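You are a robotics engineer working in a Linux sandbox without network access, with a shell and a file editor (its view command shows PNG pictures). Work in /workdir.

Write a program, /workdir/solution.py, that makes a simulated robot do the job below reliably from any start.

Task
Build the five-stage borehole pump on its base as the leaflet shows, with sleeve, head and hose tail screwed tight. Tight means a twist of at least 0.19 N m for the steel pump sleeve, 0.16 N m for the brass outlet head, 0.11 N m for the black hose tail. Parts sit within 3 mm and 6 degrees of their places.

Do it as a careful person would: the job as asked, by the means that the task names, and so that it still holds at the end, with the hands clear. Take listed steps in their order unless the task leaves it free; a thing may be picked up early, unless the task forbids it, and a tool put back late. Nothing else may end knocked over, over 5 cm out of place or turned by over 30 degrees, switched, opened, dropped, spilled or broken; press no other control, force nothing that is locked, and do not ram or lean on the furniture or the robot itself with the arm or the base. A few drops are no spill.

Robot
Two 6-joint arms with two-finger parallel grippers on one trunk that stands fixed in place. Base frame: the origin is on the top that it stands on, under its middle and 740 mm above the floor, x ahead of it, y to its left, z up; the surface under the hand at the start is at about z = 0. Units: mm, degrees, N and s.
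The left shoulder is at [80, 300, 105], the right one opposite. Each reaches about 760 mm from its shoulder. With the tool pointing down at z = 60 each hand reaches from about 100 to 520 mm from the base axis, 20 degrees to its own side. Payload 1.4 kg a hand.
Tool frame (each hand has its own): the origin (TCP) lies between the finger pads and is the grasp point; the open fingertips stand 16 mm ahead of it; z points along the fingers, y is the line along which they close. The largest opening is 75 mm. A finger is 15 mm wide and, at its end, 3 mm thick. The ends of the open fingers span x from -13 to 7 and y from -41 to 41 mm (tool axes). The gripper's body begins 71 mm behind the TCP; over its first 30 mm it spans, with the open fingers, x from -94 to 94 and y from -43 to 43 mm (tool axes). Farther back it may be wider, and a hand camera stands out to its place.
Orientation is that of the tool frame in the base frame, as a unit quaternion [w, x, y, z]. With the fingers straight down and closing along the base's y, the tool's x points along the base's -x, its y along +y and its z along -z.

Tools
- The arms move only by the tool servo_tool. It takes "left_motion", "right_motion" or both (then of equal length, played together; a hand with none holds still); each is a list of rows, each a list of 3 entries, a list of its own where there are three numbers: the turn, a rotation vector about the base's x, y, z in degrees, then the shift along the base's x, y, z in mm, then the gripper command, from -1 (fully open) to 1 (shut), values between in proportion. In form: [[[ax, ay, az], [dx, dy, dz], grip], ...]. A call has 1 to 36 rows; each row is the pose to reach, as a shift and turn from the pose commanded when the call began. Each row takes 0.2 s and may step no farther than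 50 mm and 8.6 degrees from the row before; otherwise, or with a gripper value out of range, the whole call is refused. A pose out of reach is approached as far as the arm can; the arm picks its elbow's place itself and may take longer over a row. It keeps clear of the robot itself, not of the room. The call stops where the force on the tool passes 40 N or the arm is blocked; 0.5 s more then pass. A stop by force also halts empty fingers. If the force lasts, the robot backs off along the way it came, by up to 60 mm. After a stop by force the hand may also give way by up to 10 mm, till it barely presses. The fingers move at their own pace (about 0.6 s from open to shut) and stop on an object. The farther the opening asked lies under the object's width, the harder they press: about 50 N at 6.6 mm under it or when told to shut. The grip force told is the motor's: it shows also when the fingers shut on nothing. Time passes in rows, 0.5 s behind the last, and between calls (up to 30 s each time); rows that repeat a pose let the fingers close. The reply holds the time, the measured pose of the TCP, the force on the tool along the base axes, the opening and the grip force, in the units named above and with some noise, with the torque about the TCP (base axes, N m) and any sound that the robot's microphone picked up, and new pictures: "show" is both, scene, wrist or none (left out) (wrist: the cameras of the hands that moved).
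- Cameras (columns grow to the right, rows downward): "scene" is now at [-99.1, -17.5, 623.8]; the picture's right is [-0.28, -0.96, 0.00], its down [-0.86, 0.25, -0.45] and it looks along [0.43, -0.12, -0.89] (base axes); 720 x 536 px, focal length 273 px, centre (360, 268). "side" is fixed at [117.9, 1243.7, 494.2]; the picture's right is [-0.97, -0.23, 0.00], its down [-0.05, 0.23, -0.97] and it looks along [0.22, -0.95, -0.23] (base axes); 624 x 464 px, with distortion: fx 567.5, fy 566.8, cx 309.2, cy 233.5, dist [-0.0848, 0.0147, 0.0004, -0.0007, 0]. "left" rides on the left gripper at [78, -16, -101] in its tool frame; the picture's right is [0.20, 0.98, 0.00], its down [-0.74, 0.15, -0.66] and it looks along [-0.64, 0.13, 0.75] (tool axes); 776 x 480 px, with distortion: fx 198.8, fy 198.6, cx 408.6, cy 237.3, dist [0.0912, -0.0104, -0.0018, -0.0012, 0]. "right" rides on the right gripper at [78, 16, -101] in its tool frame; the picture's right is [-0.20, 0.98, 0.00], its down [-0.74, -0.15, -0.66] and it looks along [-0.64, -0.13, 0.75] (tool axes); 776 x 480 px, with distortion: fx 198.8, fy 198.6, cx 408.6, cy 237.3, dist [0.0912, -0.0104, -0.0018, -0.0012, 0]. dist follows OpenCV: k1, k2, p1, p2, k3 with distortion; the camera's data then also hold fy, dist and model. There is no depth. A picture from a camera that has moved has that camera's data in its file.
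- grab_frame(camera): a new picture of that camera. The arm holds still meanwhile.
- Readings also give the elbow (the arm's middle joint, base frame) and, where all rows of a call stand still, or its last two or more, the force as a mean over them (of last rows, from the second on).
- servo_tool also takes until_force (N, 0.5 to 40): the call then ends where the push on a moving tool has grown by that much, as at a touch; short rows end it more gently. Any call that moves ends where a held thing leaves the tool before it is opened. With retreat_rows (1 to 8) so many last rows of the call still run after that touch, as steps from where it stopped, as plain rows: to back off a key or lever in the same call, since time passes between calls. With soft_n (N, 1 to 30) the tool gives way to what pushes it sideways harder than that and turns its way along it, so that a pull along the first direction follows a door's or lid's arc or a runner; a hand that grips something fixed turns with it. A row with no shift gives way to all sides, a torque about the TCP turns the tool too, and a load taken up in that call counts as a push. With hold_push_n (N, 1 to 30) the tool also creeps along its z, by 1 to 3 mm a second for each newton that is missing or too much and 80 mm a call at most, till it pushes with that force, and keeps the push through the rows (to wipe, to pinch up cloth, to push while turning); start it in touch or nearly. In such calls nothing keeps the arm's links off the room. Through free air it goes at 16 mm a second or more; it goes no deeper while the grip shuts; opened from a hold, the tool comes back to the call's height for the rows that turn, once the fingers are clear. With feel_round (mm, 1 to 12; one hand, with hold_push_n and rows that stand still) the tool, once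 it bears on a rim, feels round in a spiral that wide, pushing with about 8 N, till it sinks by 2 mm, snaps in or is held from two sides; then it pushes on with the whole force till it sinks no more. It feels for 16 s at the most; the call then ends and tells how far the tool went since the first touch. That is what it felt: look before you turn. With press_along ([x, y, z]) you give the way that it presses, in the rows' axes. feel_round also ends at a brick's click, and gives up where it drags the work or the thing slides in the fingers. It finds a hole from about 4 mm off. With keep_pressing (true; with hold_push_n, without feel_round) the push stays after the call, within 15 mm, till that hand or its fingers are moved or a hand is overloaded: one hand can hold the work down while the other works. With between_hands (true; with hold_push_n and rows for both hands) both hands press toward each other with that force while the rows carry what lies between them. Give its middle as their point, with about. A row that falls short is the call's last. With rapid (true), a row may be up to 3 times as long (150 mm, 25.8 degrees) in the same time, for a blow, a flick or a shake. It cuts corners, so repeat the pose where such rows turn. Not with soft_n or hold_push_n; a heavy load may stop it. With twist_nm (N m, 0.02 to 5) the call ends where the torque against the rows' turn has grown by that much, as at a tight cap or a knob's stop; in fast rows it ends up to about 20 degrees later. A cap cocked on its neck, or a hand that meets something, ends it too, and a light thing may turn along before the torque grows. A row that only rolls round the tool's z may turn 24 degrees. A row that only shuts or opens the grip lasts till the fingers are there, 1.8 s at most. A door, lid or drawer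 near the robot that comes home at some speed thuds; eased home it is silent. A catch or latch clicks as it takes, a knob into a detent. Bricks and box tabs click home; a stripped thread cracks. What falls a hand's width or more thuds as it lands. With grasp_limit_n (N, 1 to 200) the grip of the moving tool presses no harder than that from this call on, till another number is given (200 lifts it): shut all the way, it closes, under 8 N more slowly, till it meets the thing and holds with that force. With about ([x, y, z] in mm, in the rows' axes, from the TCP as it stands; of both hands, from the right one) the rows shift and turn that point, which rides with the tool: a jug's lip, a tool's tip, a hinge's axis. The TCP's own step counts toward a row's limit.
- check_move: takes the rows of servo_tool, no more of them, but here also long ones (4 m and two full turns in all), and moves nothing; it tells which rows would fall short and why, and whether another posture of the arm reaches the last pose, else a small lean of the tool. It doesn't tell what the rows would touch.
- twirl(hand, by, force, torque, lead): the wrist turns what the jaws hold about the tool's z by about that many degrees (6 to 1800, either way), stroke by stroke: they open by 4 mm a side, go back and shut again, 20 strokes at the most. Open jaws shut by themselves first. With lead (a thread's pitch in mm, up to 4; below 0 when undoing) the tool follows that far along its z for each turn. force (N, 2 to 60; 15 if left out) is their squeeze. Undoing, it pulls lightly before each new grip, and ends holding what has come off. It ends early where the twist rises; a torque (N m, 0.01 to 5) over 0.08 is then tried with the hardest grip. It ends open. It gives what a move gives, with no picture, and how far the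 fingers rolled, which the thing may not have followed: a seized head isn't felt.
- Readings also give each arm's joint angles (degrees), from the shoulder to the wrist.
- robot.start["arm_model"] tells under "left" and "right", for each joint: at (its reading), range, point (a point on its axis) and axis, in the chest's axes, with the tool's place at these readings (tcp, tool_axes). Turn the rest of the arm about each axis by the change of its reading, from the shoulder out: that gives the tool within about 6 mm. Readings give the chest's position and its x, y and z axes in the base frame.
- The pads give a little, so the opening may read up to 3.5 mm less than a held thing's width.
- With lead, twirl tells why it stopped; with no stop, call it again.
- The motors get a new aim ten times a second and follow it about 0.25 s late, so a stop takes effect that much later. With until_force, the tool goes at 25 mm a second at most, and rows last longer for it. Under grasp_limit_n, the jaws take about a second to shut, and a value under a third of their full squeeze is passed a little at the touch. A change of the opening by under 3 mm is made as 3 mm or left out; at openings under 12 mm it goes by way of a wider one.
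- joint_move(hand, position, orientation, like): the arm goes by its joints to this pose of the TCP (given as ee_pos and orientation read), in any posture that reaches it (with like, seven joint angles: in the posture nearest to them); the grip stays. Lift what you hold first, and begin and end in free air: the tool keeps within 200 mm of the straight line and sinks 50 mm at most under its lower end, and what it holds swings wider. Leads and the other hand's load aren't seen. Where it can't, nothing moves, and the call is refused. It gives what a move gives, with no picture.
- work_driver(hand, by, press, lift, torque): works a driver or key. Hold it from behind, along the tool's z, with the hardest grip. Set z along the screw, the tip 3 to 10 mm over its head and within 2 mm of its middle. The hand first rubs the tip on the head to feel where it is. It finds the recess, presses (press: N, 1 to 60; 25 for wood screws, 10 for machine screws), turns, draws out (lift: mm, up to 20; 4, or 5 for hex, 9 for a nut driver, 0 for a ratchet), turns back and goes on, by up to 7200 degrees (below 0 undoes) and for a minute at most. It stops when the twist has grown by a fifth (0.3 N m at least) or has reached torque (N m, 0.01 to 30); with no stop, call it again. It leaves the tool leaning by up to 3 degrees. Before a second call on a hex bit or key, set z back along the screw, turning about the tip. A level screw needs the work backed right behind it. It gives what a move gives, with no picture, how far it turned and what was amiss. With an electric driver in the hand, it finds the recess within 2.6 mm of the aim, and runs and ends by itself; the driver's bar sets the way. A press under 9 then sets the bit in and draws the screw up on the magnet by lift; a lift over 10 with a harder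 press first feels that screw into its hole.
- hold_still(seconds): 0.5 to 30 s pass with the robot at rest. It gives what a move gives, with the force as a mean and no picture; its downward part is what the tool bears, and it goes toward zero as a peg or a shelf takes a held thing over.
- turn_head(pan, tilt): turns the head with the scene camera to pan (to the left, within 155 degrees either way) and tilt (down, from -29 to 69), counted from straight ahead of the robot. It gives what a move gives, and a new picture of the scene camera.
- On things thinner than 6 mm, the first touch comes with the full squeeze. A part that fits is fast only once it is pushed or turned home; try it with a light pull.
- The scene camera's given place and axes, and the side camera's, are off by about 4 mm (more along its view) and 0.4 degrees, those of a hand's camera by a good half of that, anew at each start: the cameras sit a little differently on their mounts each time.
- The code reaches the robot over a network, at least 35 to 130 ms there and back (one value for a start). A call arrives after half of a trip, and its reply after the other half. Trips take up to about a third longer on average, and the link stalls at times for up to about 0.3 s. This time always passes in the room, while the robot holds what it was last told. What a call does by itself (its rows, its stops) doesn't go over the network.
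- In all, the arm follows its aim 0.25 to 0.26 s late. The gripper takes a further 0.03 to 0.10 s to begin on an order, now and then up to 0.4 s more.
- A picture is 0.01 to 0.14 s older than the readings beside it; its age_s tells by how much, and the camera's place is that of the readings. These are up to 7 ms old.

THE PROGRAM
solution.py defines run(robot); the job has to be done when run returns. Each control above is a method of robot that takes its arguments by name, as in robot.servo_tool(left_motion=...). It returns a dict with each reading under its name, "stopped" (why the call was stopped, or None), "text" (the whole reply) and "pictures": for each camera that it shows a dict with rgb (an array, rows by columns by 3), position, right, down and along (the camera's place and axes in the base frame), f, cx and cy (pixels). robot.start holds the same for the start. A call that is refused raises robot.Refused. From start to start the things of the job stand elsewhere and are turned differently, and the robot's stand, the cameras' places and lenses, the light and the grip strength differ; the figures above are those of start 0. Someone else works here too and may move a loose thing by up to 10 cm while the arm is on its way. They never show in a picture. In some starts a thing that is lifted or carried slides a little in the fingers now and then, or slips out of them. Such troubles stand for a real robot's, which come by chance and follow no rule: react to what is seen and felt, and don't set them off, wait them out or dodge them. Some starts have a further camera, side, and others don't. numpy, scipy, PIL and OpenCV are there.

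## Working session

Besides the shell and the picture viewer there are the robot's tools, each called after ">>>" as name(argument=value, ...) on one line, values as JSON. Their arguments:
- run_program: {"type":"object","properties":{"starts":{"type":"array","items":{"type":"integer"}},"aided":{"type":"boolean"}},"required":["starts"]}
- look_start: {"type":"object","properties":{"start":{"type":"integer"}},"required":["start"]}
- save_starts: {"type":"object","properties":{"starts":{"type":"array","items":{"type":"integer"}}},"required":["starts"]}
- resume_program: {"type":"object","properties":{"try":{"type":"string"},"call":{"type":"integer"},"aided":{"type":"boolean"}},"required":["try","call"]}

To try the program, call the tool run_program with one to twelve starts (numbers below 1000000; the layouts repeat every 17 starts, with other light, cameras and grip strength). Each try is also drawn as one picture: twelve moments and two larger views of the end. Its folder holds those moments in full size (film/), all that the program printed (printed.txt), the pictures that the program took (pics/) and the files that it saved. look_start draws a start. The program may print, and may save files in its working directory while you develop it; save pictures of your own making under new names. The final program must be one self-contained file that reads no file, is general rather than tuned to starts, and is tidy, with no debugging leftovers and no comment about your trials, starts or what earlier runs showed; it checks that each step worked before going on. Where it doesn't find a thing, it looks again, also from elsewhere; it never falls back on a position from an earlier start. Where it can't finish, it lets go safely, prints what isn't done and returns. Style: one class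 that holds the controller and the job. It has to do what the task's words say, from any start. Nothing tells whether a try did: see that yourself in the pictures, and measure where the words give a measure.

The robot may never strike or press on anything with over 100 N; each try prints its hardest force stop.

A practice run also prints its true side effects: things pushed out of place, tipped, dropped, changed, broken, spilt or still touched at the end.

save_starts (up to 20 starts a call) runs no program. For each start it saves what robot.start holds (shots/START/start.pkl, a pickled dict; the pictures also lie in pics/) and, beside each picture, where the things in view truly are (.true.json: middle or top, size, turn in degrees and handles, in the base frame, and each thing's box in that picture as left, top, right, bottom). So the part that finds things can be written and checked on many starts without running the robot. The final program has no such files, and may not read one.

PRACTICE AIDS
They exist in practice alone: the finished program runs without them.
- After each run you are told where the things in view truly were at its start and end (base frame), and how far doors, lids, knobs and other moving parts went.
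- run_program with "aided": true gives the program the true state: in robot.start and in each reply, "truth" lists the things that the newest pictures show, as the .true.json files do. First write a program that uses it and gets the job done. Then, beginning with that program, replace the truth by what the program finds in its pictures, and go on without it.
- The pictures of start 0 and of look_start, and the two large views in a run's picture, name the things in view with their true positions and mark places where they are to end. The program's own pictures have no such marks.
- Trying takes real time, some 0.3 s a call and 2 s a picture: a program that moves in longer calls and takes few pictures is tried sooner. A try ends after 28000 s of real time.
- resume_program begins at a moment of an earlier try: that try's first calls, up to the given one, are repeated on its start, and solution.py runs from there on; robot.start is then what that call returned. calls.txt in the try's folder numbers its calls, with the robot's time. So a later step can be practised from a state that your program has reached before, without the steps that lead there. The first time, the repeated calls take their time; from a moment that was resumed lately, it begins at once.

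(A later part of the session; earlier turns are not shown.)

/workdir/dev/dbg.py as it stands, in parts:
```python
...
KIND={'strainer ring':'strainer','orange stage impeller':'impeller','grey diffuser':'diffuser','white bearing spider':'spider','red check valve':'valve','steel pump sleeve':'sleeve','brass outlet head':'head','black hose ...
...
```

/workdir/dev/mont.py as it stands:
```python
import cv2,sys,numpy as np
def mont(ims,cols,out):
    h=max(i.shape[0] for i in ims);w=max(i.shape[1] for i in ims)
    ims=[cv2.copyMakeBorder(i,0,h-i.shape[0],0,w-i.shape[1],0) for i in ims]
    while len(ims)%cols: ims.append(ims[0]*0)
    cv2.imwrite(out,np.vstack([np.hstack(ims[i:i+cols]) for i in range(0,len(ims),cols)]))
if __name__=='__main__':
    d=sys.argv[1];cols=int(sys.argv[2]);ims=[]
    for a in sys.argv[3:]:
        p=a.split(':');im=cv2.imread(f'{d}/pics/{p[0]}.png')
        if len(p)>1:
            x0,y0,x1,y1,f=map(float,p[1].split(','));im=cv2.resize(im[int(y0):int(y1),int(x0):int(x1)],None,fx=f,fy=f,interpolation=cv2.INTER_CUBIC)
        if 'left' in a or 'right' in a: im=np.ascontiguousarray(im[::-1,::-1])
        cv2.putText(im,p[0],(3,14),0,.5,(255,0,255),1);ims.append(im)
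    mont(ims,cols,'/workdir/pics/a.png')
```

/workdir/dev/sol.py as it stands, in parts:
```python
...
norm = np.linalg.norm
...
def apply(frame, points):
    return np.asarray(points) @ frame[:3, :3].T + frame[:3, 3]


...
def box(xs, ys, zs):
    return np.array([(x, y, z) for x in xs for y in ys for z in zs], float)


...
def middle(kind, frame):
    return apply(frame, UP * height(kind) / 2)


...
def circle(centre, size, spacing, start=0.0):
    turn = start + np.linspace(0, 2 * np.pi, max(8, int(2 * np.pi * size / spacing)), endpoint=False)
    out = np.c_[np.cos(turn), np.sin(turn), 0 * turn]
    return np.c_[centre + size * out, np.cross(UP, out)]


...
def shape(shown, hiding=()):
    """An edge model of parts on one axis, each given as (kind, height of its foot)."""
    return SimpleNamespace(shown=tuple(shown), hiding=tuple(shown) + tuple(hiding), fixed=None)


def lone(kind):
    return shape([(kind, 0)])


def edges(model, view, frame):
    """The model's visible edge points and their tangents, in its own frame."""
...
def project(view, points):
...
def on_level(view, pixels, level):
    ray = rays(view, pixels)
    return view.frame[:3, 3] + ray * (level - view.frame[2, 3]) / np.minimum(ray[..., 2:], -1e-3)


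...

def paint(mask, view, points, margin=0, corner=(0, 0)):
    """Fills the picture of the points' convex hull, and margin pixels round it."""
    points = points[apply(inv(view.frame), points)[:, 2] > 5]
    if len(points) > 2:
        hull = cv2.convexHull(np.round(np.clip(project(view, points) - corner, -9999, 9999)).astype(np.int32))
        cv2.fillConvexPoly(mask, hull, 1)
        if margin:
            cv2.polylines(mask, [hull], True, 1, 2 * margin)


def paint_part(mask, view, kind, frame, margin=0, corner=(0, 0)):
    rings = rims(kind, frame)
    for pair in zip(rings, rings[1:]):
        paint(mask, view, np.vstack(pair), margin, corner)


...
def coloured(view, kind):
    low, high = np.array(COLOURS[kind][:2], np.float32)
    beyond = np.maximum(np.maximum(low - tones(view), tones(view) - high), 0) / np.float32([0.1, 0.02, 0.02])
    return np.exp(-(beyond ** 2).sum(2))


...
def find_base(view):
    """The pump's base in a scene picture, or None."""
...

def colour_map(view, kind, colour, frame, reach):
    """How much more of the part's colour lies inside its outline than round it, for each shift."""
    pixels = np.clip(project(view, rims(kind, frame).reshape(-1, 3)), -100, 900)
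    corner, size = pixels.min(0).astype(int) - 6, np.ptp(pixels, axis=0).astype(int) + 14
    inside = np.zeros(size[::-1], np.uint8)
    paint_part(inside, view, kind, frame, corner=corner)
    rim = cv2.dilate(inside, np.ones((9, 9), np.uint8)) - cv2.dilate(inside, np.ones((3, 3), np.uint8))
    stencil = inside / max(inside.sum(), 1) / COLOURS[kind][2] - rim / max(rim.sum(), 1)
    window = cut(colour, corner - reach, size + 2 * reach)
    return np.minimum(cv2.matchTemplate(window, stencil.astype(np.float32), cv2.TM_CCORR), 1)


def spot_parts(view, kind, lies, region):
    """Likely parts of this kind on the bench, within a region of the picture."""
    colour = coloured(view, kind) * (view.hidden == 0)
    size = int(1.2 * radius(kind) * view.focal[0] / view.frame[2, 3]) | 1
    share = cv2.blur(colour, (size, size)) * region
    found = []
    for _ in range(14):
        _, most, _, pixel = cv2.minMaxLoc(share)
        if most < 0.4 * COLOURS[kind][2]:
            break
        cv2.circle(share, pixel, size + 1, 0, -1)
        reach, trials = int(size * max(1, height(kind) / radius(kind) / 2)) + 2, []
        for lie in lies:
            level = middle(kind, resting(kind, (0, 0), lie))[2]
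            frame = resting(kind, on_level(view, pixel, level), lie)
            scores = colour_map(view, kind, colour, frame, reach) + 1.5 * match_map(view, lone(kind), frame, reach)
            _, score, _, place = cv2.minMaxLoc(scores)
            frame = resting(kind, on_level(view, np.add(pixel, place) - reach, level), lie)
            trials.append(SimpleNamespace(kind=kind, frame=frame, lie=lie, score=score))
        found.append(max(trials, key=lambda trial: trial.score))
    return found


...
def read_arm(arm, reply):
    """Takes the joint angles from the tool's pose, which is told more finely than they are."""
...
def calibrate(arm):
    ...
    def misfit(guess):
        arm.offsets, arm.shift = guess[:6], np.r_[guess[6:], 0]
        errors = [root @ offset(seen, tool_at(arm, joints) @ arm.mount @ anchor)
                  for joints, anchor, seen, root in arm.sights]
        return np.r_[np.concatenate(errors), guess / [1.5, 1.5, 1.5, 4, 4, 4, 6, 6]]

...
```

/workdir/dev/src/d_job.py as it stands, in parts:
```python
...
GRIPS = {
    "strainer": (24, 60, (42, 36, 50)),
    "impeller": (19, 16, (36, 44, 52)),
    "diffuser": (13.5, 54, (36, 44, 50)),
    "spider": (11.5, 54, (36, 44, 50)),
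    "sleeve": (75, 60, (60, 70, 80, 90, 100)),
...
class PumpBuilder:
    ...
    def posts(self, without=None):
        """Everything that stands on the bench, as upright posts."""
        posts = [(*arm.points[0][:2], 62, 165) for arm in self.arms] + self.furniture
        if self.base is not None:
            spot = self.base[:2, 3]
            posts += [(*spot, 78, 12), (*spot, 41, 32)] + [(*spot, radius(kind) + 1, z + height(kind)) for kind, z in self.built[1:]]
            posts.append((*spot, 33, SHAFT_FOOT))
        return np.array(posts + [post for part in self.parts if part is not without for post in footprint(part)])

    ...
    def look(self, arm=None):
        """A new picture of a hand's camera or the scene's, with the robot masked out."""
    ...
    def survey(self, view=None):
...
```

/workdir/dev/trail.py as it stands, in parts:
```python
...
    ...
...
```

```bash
        """Brings the map of loose parts up to date from a picture of the bench."""
        view = view or self.look()
        for kind, z in self.built:
            paint_part(view.hidden, view, kind, self.base @ pose(UP * z), 1)
        paint(view.hidden, view, apply(self.base, box([-57, 57], [-57, 57], [0, 8])))
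        ground = on_level(view, np.mgrid[:view.rgb.shape[0]:4, :view.rgb.shape[1]:4].transpose(1, 2, 0)[..., ::-1], 10)
        near = np.min([norm(ground[..., :2] - arm.points[0][:2], axis=2) for arm in self.arms], 0) < 700
        near &= (ground[..., 0] > 20) & (abs(ground[..., 1]) < 660)
        region = cv2.resize(near.astype(np.uint8), None, fx=4, fy=4)[:view.rgb.shape[0], :view.rgb.shape[1]]
        needed = [kind for kind, _ in STEPS[len(self.built) - 2:]]
        found = []
        for kind in sorted(set(needed)):
            lies = ["up", *range(0, 180, 10)] if kind == "sleeve" else ["up"]
            found += spot_parts(view, kind, lies, region)
        self.candidates = found
        parts = []
        for part in sorted(found, key=lambda part: -part.score - (part.kind == "sleeve")):
            spot = middle(part.kind, part.frame)[None] * [1, 1, 0]
            apart = all(clearance(spot, np.array(footprint(other))) > 0.5 * radius(part.kind) for other in parts)
            if apart and part.score > 0.9 and sum(other.kind == part.kind for other in parts) < needed.count(part.kind):
                parts.append(part)
        self.parts = parts

    # ------------------------------------------------------------ picking

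    def over_base(self, arm, level, swing=0.0):
        """The frame of a part on the pump's axis, turned to suit this arm."""
        return pose(self.base[:3, 3] + UP * level) @ spun(self.facing(arm) + swing)

    def top(self):
        return max(z + height(kind) for kind, z in self.built)

    def can_fit(self, arm, kind, pitch, seat):
        swing = SWING.get(kind, 0)
        poses = [(self.top() + 22, 0), (seat, 0), (seat, -swing), (seat, swing)]
        if kind == "impeller":
            poses += [(self.top(), -swing), (self.top(), swing)]
        return all(joints_for(arm, self.over_base(arm, *where) @ hold(kind, pitch)) is not None for where in poses)

    def grasps(self, part, choices):
        """Ways to take the part, each with its cost. choices: (arm, pitch, cost)."""
        posts, opening = self.posts(without=part), approach_opening(part.kind)
        rise = max(40, rims(part.kind, part.frame)[..., 2].max() - apply(part.frame, UP * GRIPS[part.kind][0])[2] + 32)
        ways = []
        for arm, pitch, cost in choices:
            hand = hand_points(arm, opening)
            for flip in (np.eye(4), pose(UP * height("sleeve"), rot([180, 0, 0])))[:1 + (part.kind == "sleeve")]:
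                for spin in range(0, 360, 10):
                    grip = flip @ spun(spin) @ hold(part.kind, pitch)
                    tool = part.frame @ grip
                    points = apply(tool, hand)
                    if points[:, 2].min() < 1 or points[hand[:, 2] < -30, 2].min() < 7 or clearance(points, posts) < 2:
                        continue
                    low = joints_for(arm, tool)
                    high = None if low is None else joints_for(arm, pose(UP * rise) @ tool, low)
                    if high is None:
                        continue
                    room = min(clearance(self.body(arm, joints, opening), posts) for joints in (low, high))
                    lopsided = 0 if part.lie == "up" else 60 * abs(tool[2, 1])
                    strain = max(abs(low[3]) - 70, 0) + abs(low[4] - 90) / 6 + abs(low[5]) / 10 + max(50 - high[2], 0) / 3
                    if room > 2:
                        ways.append(SimpleNamespace(arm=arm, part=part, pitch=pitch, grip=grip, high=high, rise=rise,
                                                    cost=cost + strain + lopsided + 3 * max(16 - room, 0)))
        return ways

    def locate(self, arm, part, slack):
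        """Where the hand's camera sees the part, or None."""
        view = self.look(arm)
        upright = part.lie in ("up", "down")
        model = shape([(part.kind, -height(part.kind) / 2)])
        centre = pose(UP * height(part.kind) / 2)
        turns = UP * np.array([0] if upright or slack < 5 else [-8, -4, 0, 4, 8])[:, None]
        found = find(view, model, part.frame @ centre, [slack, slack, 3, 0.5, 0.5, 0.01 if upright else slack / 2], turns)
        return found.frame @ inv(centre) if found.score > 0.4 else None

    def pick(self, way):
        """Takes the part and lifts it. False, with the hand empty and above the bench, if that fails."""
        arm, part = way.arm, way.part
        arm.grip = jaws(FULL_OPENING)
        self.travel((arm, way.high))
        for slack in (10, 4, 4):
            seen = self.locate(arm, part, slack)
            if seen is None:
                return False
            part.frame = seen
            above = pose(UP * way.rise) @ seen @ way.grip
            if norm(offset(above, tool_at(arm))[:2]) < 5:
                break
            self.glide(arm, above)
        grasp = part.frame @ way.grip
        arm.grip = jaws(approach_opening(part.kind))
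        self.glide(arm, pose(UP * 18) @ grasp, pose(UP * 6) @ grasp)
        for _ in range(3):
            self.glide(arm, grasp, pace=4)
            miss = offset(tool_at(arm), grasp)
            if norm(miss[:2]) < 2.2 and abs(miss[2]) < 1.8:
                break
            self.glide(arm, pose(UP * 8) @ grasp)
        arm.empty_sag = arm.sag
        self.set_jaws(arm, 0)
        if abs(arm.opening - GRIPS[part.kind][1] + 1.5) > 4:
            self.set_jaws(arm, FULL_OPENING)
            self.glide(arm, above)
            return False
        self.parts.remove(part)
        arm.held = SimpleNamespace(kind=part.kind, frame=inv(way.grip))
        self.glide(arm, pose(UP * 15) @ grasp, pace=6)
        self.glide(arm, above)
        return True

    # ------------------------------------------------------------ fitting

    def part_at(self, arm):
        return tool_at(arm) @ arm.held.frame

    def tool_for(self, arm, level, swing=0.0, aside=(0, 0)):
        """The tool's frame that puts the held part upright on the pump's axis."""
        return pose((*aside, 0)) @ self.over_base(arm, level, swing) @ inv(arm.held.frame)

    def check_hold(self, arm, view, slack):
        """Corrects the part's place in the hand by the hand's own picture."""
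        expected = self.part_at(arm)
        found = find(view, lone(arm.held.kind), expected, [slack, slack, slack, slack, slack, 0.01], tries=8)
        if found.score > 0.35:
            arm.held.frame = inv(tool_at(arm)) @ found.frame
        return found

    def watch_pose(self, watcher, arm, level):
        """Joints at which the other hand's camera sees the seat from the side, or None."""
        posts = self.posts()
        hand = hand_points(arm, FULL_OPENING)
        worker = np.vstack([apply(self.tool_for(arm, level + rise, swing), hand)
                            for rise, swing in ((20, 0), (0, -32), (0, 32), (-60, 0))])
        side = np.sign(self.facing(watcher) - self.facing(arm))
        for far in (170, 210, 260, 330):
            for apart in (90, 75, 105, 60):
                for askew, pitch in ((32, 48), (-32, 48), (32, 58), (0, 48)):
                    sight = self.facing(arm) + side * apart
                    axes = rot(UP * (sight - side * askew)) @ leaning(pitch)
                    camera = self.base[:3, 3] + UP * (level + 0.25 * far) - far * heading(sight)
                    joints = joints_for(watcher, pose(camera - axes @ watcher.mount[:3, 3], axes))
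                    if joints is None or self.room(watcher, joints, posts) < 30:
                        continue
                    if norm(self.body(watcher, joints, FULL_OPENING)[::3, None] - worker[::3], axis=2).min() > 45:
                        return joints
        return None

    def mark(self, kind):
        """What a part of this kind is lined up with."""
        if kind in ("strainer", "impeller", "diffuser", "spider"):
            shown = [part for part in self.built if part[0] == "shaft"]
        elif kind == "sleeve":
            shown = self.built[-4:]
        else:
            shown = [part for part in self.built if part[0] == ("sleeve" if kind == "head" else "head")]
        hiding = [part for part in self.built[-3:] if part not in shown]
        return shape(*([(name, z - self.top()) for name, z in parts] for parts in (shown, hiding)))

    def sight(self, arm, eyes):
        """Measures the held part against the top of the pump, and corrects the arm by that. True if it was seen."""
        kind, top = arm.held.kind, self.base @ pose(UP * self.top())
        weight, pull, seen = np.diag(1 / np.array([3, 3, 3, 1.5, 1.5, 0.01]) ** 2), np.zeros(6), 0
        for eye in eyes:
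            view = self.look(eye)
            if eye is arm:
                part = self.check_hold(arm, view, 2)
            else:
                part = find(view, lone(kind), self.part_at(arm), [3, 3, 3, 1.5, 1.5, 0.01], tries=8)
            paint_part(view.hidden, view, kind, part.frame, 2)
            view.field = None
            mark = find(view, self.mark(kind), top, [3, 3, 3, 0.5, 0.5, 0.01], tries=8)
            if part.score > 0.35 and mark.score > 0.35:
                ray = np.r_[unit(top[:3, 3] - view.frame[:3, 3]), 0, 0, 0]
                spread = inv(part.weight) + inv(mark.weight) + 4 * np.outer(ray, ray) + np.diag([0.15, 0.15, 0.3, 0.3, 0.3, 9]) ** 2
                weight += inv(spread)
                pull += inv(spread) @ offset(top @ inv(mark.frame) @ part.frame, self.part_at(arm))
                seen += 1
        step = np.linalg.solve(weight, pull)
        arm.held.frame = inv(tool_at(arm)) @ nudged(self.part_at(arm), np.r_[0, 0, 0, step[3:]])
        arm.shift = arm.shift + step[:3]
        return seen == len(eyes)

    def astray(self, arm):
        """How far the held part's foot is beside the pump's axis, and its height."""
        place = self.part_at(arm)[:3, 3] - self.base[:3, 3]
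        return norm(place[:2]), place[2]

    def line_up(self, arm, level, within):
        """Comes down to this height over and over, till the part stops near enough to the axis."""
        for _ in range(5):
            goal = self.straight(arm, [self.tool_for(arm, level)])[-1]
            above = self.straight(arm, [self.tool_for(arm, level + 8)])[-1]
            self.drive([(arm, [above + np.where(above > goal, 0.5, -0.5)])], 16)
            self.drive([(arm, [goal])], 3)
            if self.astray(arm)[0] < within:
                break

    def bring(self, arm):
        """Takes the held part to just above the pump, lined up with it."""
        watcher = self.arms[arm is self.arms[0]]
        self.check_hold(arm, self.look(arm), 2.5)
        top = self.top()
        before = pose(-75 * heading(self.facing(arm))) @ self.tool_for(arm, top + 20)
        post = self.watch_pose(watcher, arm, top)
        self.travel((arm, joints_for(arm, before)), *([] if post is None else [(watcher, post)]))
        self.check_hold(arm, self.look(arm), 2.5)
        self.glide(arm, self.tool_for(arm, top + 18))
        eyes = [arm] if post is None else [arm, watcher]
        self.sight(arm, eyes)
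        self.line_up(arm, top + 5, 1.5)
        self.sight(arm, eyes)
        if self.astray(arm)[0] > 0.6:
            self.line_up(arm, top + 3, 0.6)
        return eyes

    def let_go(self, arm):
        kind = arm.held.kind
        arm.sag, arm.held = arm.empty_sag, None
        self.play([(arm, [arm.joints + arm.sag])])
        self.set_jaws(arm, min(GRIPS[kind][1] + 24, FULL_OPENING))

    def back_off(self, arm):
        tool = tool_at(arm)
        back = -unit(tool[:3, 2] * [1, 1, 0])
        self.glide(arm, pose(UP * 4 + back * 20) @ tool, pose(UP * 14 + back * 75) @ tool)

    def prepare(self):
        self.drive([(arm, [PARKED]) for arm in self.arms])
        for arm in self.arms:
            self.find_fingers(arm)
        self.call("turn_head", pan=0, tilt=54)
        view = self.look()
        self.base = find_base(view)
        self.survey(view)
        for arm in self.arms:
            self.learn_arm(arm)

    def plan(self, kind, seat):
        choices = [(arm, pitch, 6 * rank + norm(self.base[:2, 3] - arm.points[0][:2]) / 40) for arm in self.arms
                   for rank, pitch in enumerate(GRIPS[kind][2]) if self.can_fit(arm, kind, pitch, seat)]
        ways = [way for part in self.parts if part.kind == kind for way in self.grasps(part, choices)]
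        return min(ways, key=lambda way: way.cost, default=None)


def run(robot):
    PumpBuilder(robot).build()
E
cat > ../trail.py <<'E'

# ======================= practice only =======================
import pickle,time,sys,traceback,copy
np.set_printoptions(precision=2,suppress=True,linewidth=220)
KIND={'strainer ring':'strainer','orange stage impeller':'impeller','grey diffuser':'diffuser','white bearing spider':'spider','red check valve':'valve','steel pump sleeve':'sleeve','brass outlet head':'head','black hose tail':'tail'}
LOG=dict(views=[],finds=[],calls=[],marks=[])
QUIET=[False]
_find=find
def find(view,model,prior,slack,turns=(np.zeros(3),),tries=4):
    r=_find(view,model,prior,slack,turns,tries)
    if hasattr(view,'no'):
        LOG['finds'].append(dict(view=view.no,frame=view.frame.copy(),hidden=cv2.imencode('.png',view.hidden)[1],model=model,prior=prior.copy(),slack=slack,turns=turns,tries=tries,res=r))
        if not QUIET[0]: print('   find',len(LOG['finds'])-1,'v',view.no,view.cam,'fingers' if model.fixed is not None else model.shown[-1][0],round(r.score,2),offset(r.frame,prior))
    return r
class Spy:
    def __init__(s,robot): s.r=robot;s.start=robot.start;s.n=0;s.truth=None;s.clock=0
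    def __getattr__(s,name):
        def f(**k):
            o=getattr(s.r,name)(**k);s.n+=1;s.last=o;s.clock=o.get('clock',s.clock)
            if o.get('truth') is not None and o.get('pictures'): s.truth=o['truth']
            LOG['calls'].append((name,k,{a:b for a,b in o.items() if a not in('pictures','text')}))
            if o.get('stopped'): print('   STOPPED',s.n,o['stopped'])
            for line in o.get('text','').splitlines():
                if 'sound' in line or 'heard' in line or 'microphone' in line: print('   SOUND',s.n,line)
            return o
        return f
class Dev(PumpBuilder):
    def look(s,arm=None):
        v=super().look(arm);v.no=len(LOG['views']);v.cam=arm.name if arm else 'scene'
        LOG['views'].append(dict(png=cv2.imencode('.png',v.rgb.astype(np.uint8))[1] if not getattr(s,'jpg',1) else cv2.imencode('.jpg',v.rgb.astype(np.uint8),[1,97,cv2.IMWRITE_JPEG_SAMPLING_FACTOR,cv2.IMWRITE_JPEG_SAMPLING_FACTOR_444])[1],cam=v.cam,call=s.robot.n,frame=v.frame.copy(),focal=v.focal,centre=v.centre,dist=v.dist,hidden=cv2.imencode('.png',v.hidden)[1],truth=s.robot.truth,built=list(s.built),base=s.base))
        return v
    def say(s,*a): print(f'[{s.robot.n} {s.robot.clock:.0f}s]',*a,flush=True)
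    def state(s,arm,t=''):
        p=s.part_at(arm) if arm.held else tool_at(arm)
        s.say(t,arm.name,p[:3,3]-s.base[:3,3],'tilt',np.degrees(p[:2,2]) if arm.held else '','F',s.reply[arm.name+'_force'],s.reply[arm.name+'_moment'],'open',arm.opening,'lag',arm.aim-arm.sag-arm.joints)
    def true(s,new=False):
        if new: s.look()
        T=[t for t in s.robot.truth or [] if norm(np.array(t['centre'][:2])-s.base[:2,3])<30]
        s.say('TRUE',[(KIND.get(t['name'],t['name'])[:4],t['centre'][:2],t['foot_top_z'],t['yaw'],t['tilt']) for t in sorted(T,key=lambda t:t['centre'][2])][-3:])
    def keep(s,tag,**more):
        pickle.dump(({k:v for k,v in s.__dict__.items() if k not in('robot','reply')},more),open(f'state_{tag}.pkl','wb'));s.say('kept',tag)
    def load(s,path):
        d,more=pickle.load(open(path,'rb'));s.__dict__.update(d);return more
def run(robot):
    d=Dev(Spy(robot));t=time.time();c=time.process_time()
    try: experiment(d) if 'experiment' in globals() else d.build()
    except Exception: print(traceback.format_exc())
    finally:
        pickle.dump(LOG,open('log.pkl','wb'));print('real',round(time.time()-t),'cpu',round(time.process_time()-c))
E
cat > ../mk.sh <<'E'
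#!/bin/sh
# mk.sh [final | dev | EXPERIMENT.py]
cd /workdir/dev
cat src/a_*.py src/b_*.py src/c_*.py src/d_*.py > sol.py
case "$1" in
 final) cp sol.py ../solution.py;;
 dev) cat sol.py trail.py > ../solution.py;;
 "") ;;
 *) cat sol.py trail.py $1 > ../solution.py;;
esac
python3 -m py_compile sol.py ../solution.py
E
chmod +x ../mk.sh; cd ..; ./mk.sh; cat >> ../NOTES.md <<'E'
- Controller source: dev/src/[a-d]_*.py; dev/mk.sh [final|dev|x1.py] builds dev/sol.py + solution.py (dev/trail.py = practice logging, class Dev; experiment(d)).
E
cat > t21.py <<'E'
import pickle,time,numpy as np,cv2
from sol import *
from mont import mont
from dbg import KIND
np.set_printoptions(precision=1,suppress=True,linewidth=200)
ims=[]
for s in(0,4,10,15):
    L=pickle.load(open(f'/workdir/runs/005_start{s}/log.pkl','rb'));o=L[3][2]
    R=SimpleNamespace(start=L[0][2],grab_frame=lambda camera:o)
    b=PumpBuilder(R)
    for a in b.arms: read_arm(a,o)
    t=time.time();v=b.look();b.base=find_base(v);b.survey(v);print(s,time.time()-t)
    T=[(KIND[t['name']],np.array(t['centre'])) for t in o['truth']]
    for p in sorted(b.candidates,key=lambda p:(p.kind,-p.score)):
        m=middle(p.kind,p.frame);e=min([norm((m-c)[:2]) for k,c in T if k==p.kind])
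        if p.score>.7 or e<20: print('  ',p.kind,round(p.score,2),m,round(e),p.lie,'*' if any(p is q for q in b.parts) else '') if (e>15 or p.score<1.2 or not any(p is q for q in b.parts) or p.kind=='sleeve') else 0
    print(len(b.parts))
    im=v.rgb[...,::-1].astype(np.uint8).copy();im[v.hidden>0,1]=200;ims.append(im[40:440])
    if s!=10: continue
    for kind,seat in STEPS[:3]+STEPS[11:]:
        t=time.time();w=b.plan(kind,seat);print(kind,w and (w.arm.name,w.pitch,round(w.cost),w.high),round(time.time()-t,1))
        if w: t=time.time();print(len(b.route(w.arm,w.high)),round(time.time()-t,1))
mont(ims,2,'/workdir/pics/a.png')
E
OMP_NUM_THREADS=1 python3 t21.py
```

```text
0 1.546293020248413
   diffuser 0.84 [31.7  4.2  9.5] 301 up 
   diffuser 0.84 [29.7  4.2  9.5] 302 up 
   diffuser 0.8 [31.7  4.2  9.5] 301 up 
   diffuser 0.73 [18.3 27.   9.5] 327 up 
   diffuser 0.72 [ 22.1 -14.6   9.5] 295 up 
   sleeve 1.22 [548.7 107.5  30. ] 334 100 *
   sleeve 1.13 [548.7 107.5  30. ] 334 100 
   sleeve 1.12 [548.7 101.1  30. ] 331 100 
   sleeve 1.09 [ 500.6 -645.8   30. ] 679 0 
   sleeve 1.08 [548.7 101.1  30. ] 331 100 
   sleeve 1.06 [548.7 101.1  30. ] 331 90 
   sleeve 1.04 [ 571.6 -186.5   30. ] 371 90 
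   sleeve 1.01 [ 808.9 -383.8   30. ] 676 80 
   sleeve 0.99 [595.3 146.8  30. ] 392 10 
   sleeve 0.99 [585.7 145.8  30. ] 383 10 
   sleeve 0.99 [ 614.7 -238.2   30. ] 434 170 
   sleeve 0.94 [567.  -57.8  30. ] 329 80 
   sleeve 0.93 [ 624.6 -236.4   30. ] 442 170 
   sleeve 0.92 [567. -61.  30.] 330 80 
   spider 1.16 [ 673.8 -150.9    6. ] 448 up *
   spider 1.13 [ 679.2 -151.4    6. ] 450 up 
   spider 1.13 [560.  143.3   6. ] 133 up 
   spider 1.12 [ 583.3 -202.     6. ] 475 up 
   spider 1.12 [ 627.3 -102.3    6. ] 387 up 
   spider 1.12 [612.4  40.3   6. ] 248 up 
   spider 1.12 [617.3 -17.1   6. ] 303 up 
   spider 1.11 [546.3 142.    6. ] 130 up 
   spider 1.11 [673.8 -49.2   6. ] 355 up 
   spider 1.11 [781.8 115.7   6. ] 307 up 
   spider 1.11 [652.9 155.5   6. ] 178 up 
   spider 1.08 [663.3   3.3   6. ] 303 up 
   spider 1.07 [ 673.8 -199.9    6. ] 494 up 
   spider 1.07 [ 757.8 -276.6    6. ] 596 up 
   strainer 0.93 [489.9 557.6  15. ] 242 up 
   strainer 0.93 [ 587.9 -233.9   15. ] 589 up 
   strainer 0.93 [498.3 573.3  15. ] 251 up 
   strainer 0.9 [ 587.9 -230.6   15. ] 586 up 
   strainer 0.9 [ 465.  -660.3   15. ] 1026 up 
   strainer 0.89 [ 555.1 -664.    15. ] 1020 up 
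   strainer 0.87 [502.6 699.3  15. ] 365 up 
   strainer 0.85 [267.6 -10.5  15. ] 507 up 
   strainer 0.85 [494.1 692.1  15. ] 361 up 
   strainer 0.84 [ 264.5 -662.    15. ] 1076 up 
   strainer 0.83 [ 276.5 -663.4   15. ] 1074 up 
   strainer 0.8 [ 270.4 -662.7   15. ] 1075 up 
   strainer 0.76 [107.6 501.1  15. ] 533 up 
   tail 1.44 [ 215.  -305.8   23. ] 4 up 
   tail 0.84 [ 25.3 -12.4  23. ] 353 up 
   tail 0.82 [ 25.3 -14.4  23. ] 351 up 
   tail 0.8 [ 25.3 -14.4  23. ] 351 up 
   tail 0.78 [25.3 -8.2 23. ] 356 up 
   tail 0.7 [27.2  2.  23. ] 364 up 
16
4 1.807037353515625
   diffuser 1.13 [514.8  34.8   9.5] 134 up 
   diffuser 0.74 [33.7 -2.   9.5] 271 up 
   diffuser 0.74 [35.3  1.4  9.5] 273 up 
   diffuser 0.73 [35.3  1.4  9.5] 273 up 
   diffuser 0.71 [16.8 26.6  9.5] 304 up 
   sleeve 1.06 [805.  203.1  30. ] 443 90 *
   sleeve 0.96 [570.   43.1  30. ] 173 90 
   sleeve 0.95 [570.   40.5  30. ] 172 100 
   sleeve 0.94 [577.6  74.9  63.5] 186 up 
   sleeve 0.94 [475.8 584.6  30. ] 562 90 
   sleeve 0.92 [466.1 611.9  30. ] 588 140 
   sleeve 0.92 [562.5  45.5  30. ] 165 90 
   sleeve 0.91 [475.7 475.3  30. ] 454 90 
   sleeve 0.9 [ 581.  -244.2   30. ] 328 90 
   sleeve 0.88 [ 581.  -238.9   30. ] 324 90 
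   sleeve 0.87 [ 628.1 -295.1   30. ] 397 160 
   sleeve 0.87 [469.3 610.9  30. ] 587 140 
   sleeve 0.86 [ 577.3 -165.3   30. ] 264 90 
   sleeve 0.84 [ 624.1 -297.    30. ] 396 160 
   spider 1.22 [ 686.6 -215.4    6. ] 446 up *
   spider 1.14 [565.5  78.4   6. ] 298 up 
   spider 1.14 [573.   78.8   6. ] 305 up 
   spider 1.13 [ 588.  -132.5    6. ] 323 up 
   spider 1.13 [584.3 -84.    6. ] 306 up 
   spider 1.12 [635.9 -86.9   6. ] 357 up 
   spider 1.12 [ 588.  -132.5    6. ] 323 up 
   spider 1.12 [ 686.6 -241.1    6. ] 458 up 
   spider 1.11 [ 584.  -292.9    6. ] 404 up 
   spider 1.11 [628.   87.1   6. ] 360 up 
   spider 1.11 [765.   91.6   6. ] 493 up 
   spider 1.1 [678.1 -92.    6. ] 399 up 
   spider 1.1 [ 595.6 -265.4    6. ] 395 up 
   spider 1.08 [ 695.3 -325.7    6. ] 511 up 
   strainer 1.03 [453.7 647.1  15. ] 334 up 
   strainer 1.02 [689.7 623.4  15. ] 416 up 
   strainer 1.01 [453.7 647.1  15. ] 334 up 
   strainer 1.0 [453.7 647.1  15. ] 334 up 
   strainer 0.93 [496.3 451.9  15. ] 162 up 
   strainer 0.9 [400.5  29.6  15. ] 287 up 
   strainer 0.86 [489.6 447.3  15. ] 154 up 
   strainer 0.81 [ 601.4 -291.2   15. ] 637 up 
   strainer 0.74 [366.4 504.2  15. ] 193 up 
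   strainer 0.73 [407.1 538.7  15. ] 223 up 
   strainer 0.73 [489.6 467.2  15. ] 171 up 
   strainer 0.71 [437.8 591.7  15. ] 277 up 
   tail 0.88 [501.9  46.5  23. ] 511 up 
   tail 0.86 [505.3  46.6  23. ] 511 up 
   tail 0.82 [ 13. -15.  23.] 660 up 
   tail 0.8 [ 17.5 -16.7  23. ] 656 up 
   tail 0.8 [ 14.5 -16.7  23. ] 658 up 
   tail 0.77 [ 22.  -15.1  23. ] 654 up 
   tail 0.76 [ 10.1 -11.7  23. ] 665 up 
   valve 1.46 [ 167.9 -431.9   13. ] 6 up 
16
10 1.77592134475708
   diffuser 0.7 [23.8 24.5  9.5] 372 up 
   diffuser 0.7 [22.1 24.4  9.5] 373 up 
   diffuser 0.7 [10.5 29.6  9.5] 386 up 
   sleeve 1.09 [599.6 117.5  30. ] 334 90 *
   sleeve 1.0 [591.5 -21.   30. ] 472 90 
   sleeve 1.0 [599.6 117.5  30. ] 334 90 
   sleeve 0.99 [595.7 -18.2  30. ] 469 90 
   sleeve 0.97 [595.4 111.4  30. ] 340 90 
   sleeve 0.93 [603.5 271.3  30. ] 181 90 
   sleeve 0.93 [603.5 271.3  30. ] 181 90 
   sleeve 0.87 [ 455.  -554.3   30. ] 1013 0 
   sleeve 0.87 [ 448.1 -551.5   30. ] 1011 0 
   sleeve 0.84 [ 451.6 -552.9   30. ] 1012 0 
   sleeve 0.84 [ 458.5 -555.7   30. ] 1014 0 
   sleeve 0.81 [ 455.  -554.3   30. ] 1013 0 
   sleeve 0.75 [ 524.5 -552.1   30. ] 1005 0 
   sleeve 0.74 [ 520.7 -550.6   30. ] 1004 0 
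   spider 1.16 [715.7 170.4   6. ] 443 up *
   spider 1.15 [720.6 170.9   6. ] 446 up 
   spider 1.15 [711.1  18.1   6. ] 560 up 
   spider 1.14 [720.6 170.9   6. ] 446 up 
   spider 1.13 [735.4 300.9   6. ] 378 up 
   spider 1.13 [715.7 173.6   6. ] 441 up 
   spider 1.13 [604.5 324.8   6. ] 256 up 
   spider 1.12 [667.6 171.6   6. ] 410 up 
   spider 1.11 [735.4 300.9   6. ] 378 up 
   spider 1.09 [788.5 -73.7   6. ] 679 up 
   spider 1.07 [ 414.2 -566.8    6. ] 1056 up 
   spider 1.06 [ 577.4 -654.6    6. ] 1156 up 
   spider 1.05 [ 628.7 -568.5    6. ] 1080 up 
   spider 1.05 [ 602.5 -568.     6. ] 1075 up 
   strainer 0.83 [ 248.8 -567.6   15. ] 812 up 
   strainer 0.81 [ 251.3 -568.8   15. ] 812 up 
   strainer 0.79 [ 426.9 -569.5   15. ] 793 up 
   strainer 0.79 [ 248.8 -567.6   15. ] 812 up 
   strainer 0.78 [ 177.2 -567.4   15. ] 830 up 
   strainer 0.78 [ 451.  -645.5   15. ] 869 up 
   strainer 0.77 [ 430.3 -568.3   15. ] 791 up 
   strainer 0.71 [ 551.8 -678.    15. ] 909 up 
   strainer 0.71 [ 354.1 -701.2   15. ] 927 up 
   tail 0.79 [ 31.5 -15.9  23. ] 481 up 
   tail 0.79 [ 33.2 -16.   23. ] 480 up 
   tail 0.77 [ 33.2 -17.8  23. ] 479 up 
   tail 0.74 [ 33.2 -17.8  23. ] 479 up 
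   tail 0.73 [ 29.8 -15.9  23. ] 482 up 
15
strainer None 0.0
impeller ('left', 36, 10, array([ 70.7,  10.7, 111. ,  22.3,  90.4,   0.6])) 1.4
2 0.0
diffuser ('left', 36, 10, array([50.7, 30.6, 84.9, 28.5, 90.4,  0.5])) 1.5
1 0.0
spider None 0.1
sleeve ('left', 60, 44, array([ 5.2, 48.3, 55.5, 53.6, 61.9, 95.5])) 0.2
1 0.0
head ('right', 42, 15, array([ -5.1,  25.3,  91.8,  21.9,  80. , -11.3])) 0.3
1 0.0
valve ('right', 40, 14, array([14.3, 49.6, 53. , 37.5, 86.3, -4.4])) 0.2
1 0.0
tail ('right', 44, 13, array([  5.2,  -2.4, 124.8,  13.7,  93.6,   3.8])) 0.2
1 0.0
15 1.6320610046386719
   diffuser 1.63 [ 554.4 -586.5    9.5] 22 up *
   diffuser 1.63 [ 438.  -595.1    9.5] 20 up *
   diffuser 1.62 [ 501.1 -404.     9.5] 18 up *
   diffuser 1.57 [ 153.  -452.2    9.5] 15 up *
   diffuser 1.46 [ 153.  -452.2    9.5] 15 up 
   diffuser 0.77 [35.7 -5.5  9.5] 259 up 
   diffuser 0.75 [35.7 -5.5  9.5] 259 up 
   diffuser 0.72 [37.4 -5.5  9.5] 257 up 
   diffuser 0.72 [17.5 21.6  9.5] 290 up 
   head 1.59 [ 358.1 -499.9   19. ] 20 up *
   head 1.59 [ 358.1 -499.9   19. ] 20 up 
   impeller 1.05 [ 472.4 -287.8    9.5] 15 up *
   sleeve 1.28 [474.8 -93.3  30. ] 19 40 *
   sleeve 1.07 [ 605.4 -164.4   30. ] 163 90 
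   sleeve 1.05 [ 601.2 -161.1   30. ] 158 90 
   sleeve 0.97 [478.3 483.5  30. ] 582 90 
   sleeve 0.96 [474.7 378.6  30. ] 477 90 
   sleeve 0.94 [481.8 380.5  30. ] 479 90 
   sleeve 0.93 [474.7 383.8  30. ] 482 90 
   sleeve 0.91 [478.3 478.3  30. ] 577 90 
   sleeve 0.89 [ 605.4 -286.3   30. ] 240 90 
   sleeve 0.89 [ 605.4 -289.1   30. ] 243 90 
   sleeve 0.88 [474.7 407.1  30. ] 505 90 
   sleeve 0.88 [474.7 490.1  30. ] 588 90 
   sleeve 0.88 [ 653.  -514.5   30. ] 461 150 
   sleeve 0.83 [ 648.6 -513.1   30. ] 458 150 
   spider 1.19 [538.4 -69.2   6. ] 236 up 
   spider 1.17 [538.4 -66.5   6. ] 235 up 
   spider 1.16 [ 720.4 -454.1    6. ] 620 up *
   spider 1.14 [715.4 654.6   6. ] 749 up 
   spider 1.14 [ 619.8 -347.8    6. ] 474 up 
   spider 1.14 [ 607.1 -342.1    6. ] 462 up 
   spider 1.14 [ 715.5 -325.6    6. ] 525 up 
   spider 1.14 [598.5 553.9   6. ] 604 up 
   spider 1.13 [ 673.1 -142.     6. ] 389 up 
   spider 1.12 [ 673.1 -142.     6. ] 389 up 
   spider 1.12 [ 615.5 -294.4    6. ] 431 up 
   spider 1.11 [ 619.8 -485.3    6. ] 587 up 
   spider 1.11 [ 725.2 -461.6    6. ] 629 up 
   spider 1.11 [ 720.4 -326.5    6. ] 530 up 
   strainer 1.11 [694.5 535.1  15. ] 473 up *
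   strainer 0.93 [495.9 344.6  15. ] 211 up 
   strainer 0.85 [492.2 551.5  15. ] 412 up 
   strainer 0.84 [495.9 414.   15. ] 278 up 
   strainer 0.83 [495.9 414.   15. ] 278 up 
   strainer 0.82 [492.2 551.5  15. ] 412 up 
   strainer 0.82 [423.4 555.4  15. ] 410 up 
   strainer 0.81 [420.1 556.6  15. ] 412 up 
   strainer 0.76 [485.1 342.   15. ] 205 up 
   strainer 0.76 [366.9 359.8  15. ] 223 up 
   strainer 0.72 [492.3 418.3  15. ] 281 up 
   strainer 0.72 [343.2 489.3  15. ] 354 up 
   strainer 0.71 [354.9 496.2  15. ] 358 up 
   strainer 0.7 [366.9 357.3  15. ] 221 up 
   tail 1.35 [ 355.2 -310.4   23. ] 16 up *
   tail 0.86 [ 15.3 -21.1  23. ] 431 up 
   tail 0.85 [ 12.1 -21.   23. ] 434 up 
   tail 0.83 [ 16.9 -19.3  23. ] 431 up 
   tail 0.81 [ 15.3 -21.1  23. ] 431 up 
   tail 0.77 [ 18.5 -19.4  23. ] 430 up 
16
```

View /workdir/pics/a.png

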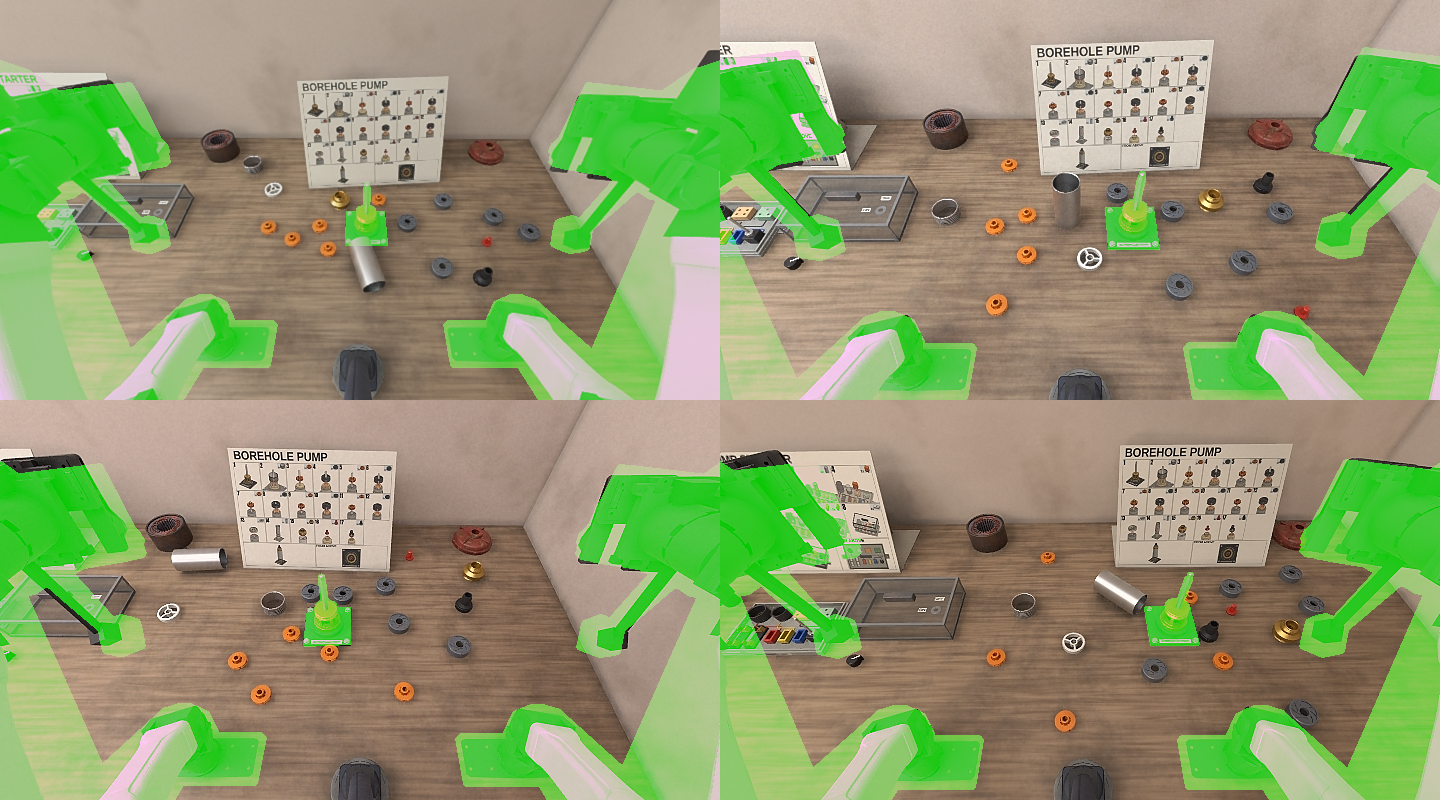

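```bash
cd /workdir/dev; python3 - <<'E'
import re
p='src/b_vision.py';s=open(p).read()
s=s.replace('''def colour_map(''','''def find_furniture(view):
    """A mask of the big things round the bench in a scene picture, and posts along their fronts."""
    bare = cv2.blur(coloured(view, "wood"), (5, 5)) > 0.4
    size = int(0.135 * view.focal[0])
    big = cv2.morphologyEx((~bare & (view.hidden == 0)).astype(np.uint8), cv2.MORPH_OPEN, np.ones((size, size), np.uint8))
    rows, columns = np.nonzero((big[:-1] > big[1:]) & (np.arange(big.shape[1]) % 6 == 0))
    fronts = on_level(view, np.c_[columns, rows], 0) if len(rows) else np.zeros((0, 3))
    return big, [(x + 30, y, 25, 260) for x, y, _ in fronts if 250 < x < 850 and abs(y) < 750]


def colour_map(''')
s=s.replace('''        found.append(max(trials, key=lambda trial: trial.score))
''','''        found.append(max(trials, key=lambda trial: trial.score))
        paint_part(share, view, kind, found[-1].frame, value=0)
''')
s=s.replace('def paint(mask, view, points, margin=0, corner=(0, 0)):','def paint(mask, view, points, margin=0, corner=(0, 0), value=1):').replace('cv2.fillConvexPoly(mask, hull, 1)','cv2.fillConvexPoly(mask, hull, value)').replace('True, 1, 2 * margin','True, value, 2 * margin')
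s=s.replace('def paint_part(mask, view, kind, frame, margin=0, corner=(0, 0)):','def paint_part(mask, view, kind, frame, margin=0, corner=(0, 0), value=1):').replace('np.vstack(pair), margin, corner)','np.vstack(pair), margin, corner, value)')
open(p,'w').write(s)
p='src/d_job.py';s=open(p).read()
s=s.replace('''        ground = on_level(''','''        paint(view.hidden, view, box([-60, 52], [-52, 52], [0, 300]))
        big, self.furniture = find_furniture(view)
        view.hidden |= big
        ground = on_level(''')
s=s.replace("posts = [(*arm.points[0][:2], 62, 165) for arm in self.arms] + self.furniture","posts = [(*(arm.points[0] + arm.shift)[:2], 62, 165) for arm in self.arms] + [(0, 0, 55, 700)] + self.furniture")
open(p,'w').write(s)
p='src/c_arm.py';s=open(p).read()
s=s.replace("4, 4, 4, 6, 6]","4, 4, 4, 10, 10]")
open(p,'w').write(s)
E
./mk.sh; cat > t21.py <<'E'
import pickle,time,numpy as np,cv2
from sol import *
from mont import mont
from dbg import KIND
np.set_printoptions(precision=1,suppress=True,linewidth=200)
ims=[]
for s in(0,4,10,15):
    L=pickle.load(open(f'/workdir/runs/005_start{s}/log.pkl','rb'));o=L[3][2]
    R=SimpleNamespace(start=L[0][2],grab_frame=lambda camera:o)
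    b=PumpBuilder(R)
    for a in b.arms: read_arm(a,o)
    t=time.time();v=b.look();b.base=find_base(v);b.survey(v);print(s,round(time.time()-t,1),len(b.parts))
    T=[(KIND[t['name']],np.array(t['centre'])) for t in o['truth']]
    for k in GRIPS:
        print('  ',k,' '.join(f"{p.score:.2f}{'' if min([norm((middle(k,p.frame)-c)[:2]) for kk,c in T if kk==k])<25 else 'x'}{'*' if any(p is q for q in b.parts) else ''}" for p in sorted(b.candidates,key=lambda p:-p.score) if p.kind==k and p.score>.6),end=';')
    print()
    im=v.rgb[...,::-1].astype(np.uint8).copy();im[v.hidden>0,1]=200
    for p in b.parts:
        for u in project(v,apply(p.frame,edges(lone(p.kind),v,p.frame)[:,:3])): im[int(u[1]+.5),int(u[0]+.5)]=(255,0,255)
    for f in b.furniture: cv2.circle(im,tuple(project(v,[f[0]-25,f[1],0]).astype(int)),1,(0,0,255),-1)
    ims.append(im[40:440])
mont(ims,2,'/workdir/pics/a.png')
E
OMP_NUM_THREADS=1 python3 t21.py
```

```text
0 1.8 16
   strainer 1.54* 0.97x 0.93x 0.93x 0.90x 0.90x 0.89x 0.87x 0.85x 0.85x 0.83x 0.80x 0.76x 0.76x;   impeller 1.78* 1.77* 1.66* 1.64* 1.63*;   diffuser 1.63* 1.61* 1.58* 1.57* 1.56*;   spider 1.53* 1.18x 1.15x 1.13x 1.13x 1.12x 1.12x 1.10x 1.09x 1.08x 1.08x 1.08x 1.07x 1.04x;   sleeve 1.51* 1.09x 1.05x 0.97x 0.96x 0.95x 0.95x 0.94x 0.86x 0.86x 0.76x;   head 1.50*;   valve 1.37*;   tail 1.44* 0.61x;
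4 2.1 16
   strainer 1.58* 1.09x 1.07x 1.07x 1.03x 1.02x 1.00x 0.88x 0.81x 0.70x 0.66x 0.66x 0.64x;   impeller 1.73* 1.66* 1.64* 1.56* 1.46*;   diffuser 1.69* 1.69* 1.66* 1.60* 1.60* 1.10x;   spider 1.65* 1.63 1.16x 1.14x 1.11x 1.10x 1.10x 1.10x 1.10x 1.09x;   sleeve 1.05x* 1.01 0.99x 0.99x 0.95x 0.95x 0.79x 0.73x 0.66x 0.66x 0.62x;   head 1.57*;   valve 1.54* 1.46;   tail 1.48* 0.88x 0.86x 0.62x 0.62x;
10 1.9 16
   strainer 1.50* 0.99x 0.98x 0.97x 0.97x 0.92x 0.92x 0.83x 0.82x 0.81x 0.81x 0.68x 0.61x 0.60x;   impeller 1.80* 1.62* 1.60* 1.54* 1.44*;   diffuser 1.67* 1.64* 1.59* 1.51* 1.45*;   spider 1.46* 1.16x 1.15x 1.15x 1.14x 1.08x 1.07x 1.06x 1.06x 1.04x 1.01x 0.93x 0.81x 0.64x;   sleeve 1.43* 0.95x 0.90x 0.84x 0.80x 0.79x 0.68x 0.66x 0.66x;   head 1.41*;   valve 1.29*;   tail 1.31*;
15 1.8 15
   strainer 1.56* 1.11x 0.85x 0.84x 0.83x 0.80x 0.79x 0.77x 0.73x 0.64x 0.61x 0.61x;   impeller 1.69* 1.68* 1.41* 1.05*;   diffuser 1.67* 1.63* 1.63* 1.62* 1.57* 1.51;   spider 1.63* 1.19x 1.17x 1.16x 1.14x 1.14x 1.13x 1.13x 1.12x 1.11x 1.11x 1.11x 1.10x 1.04x;   sleeve 1.51* 1.02x 0.97x 0.95x 0.94x 0.91x 0.91x 0.86x 0.75x 0.74x 0.73x 0.61x;   head 1.60* 1.59;   valve 1.44*;   tail 1.35*;
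```

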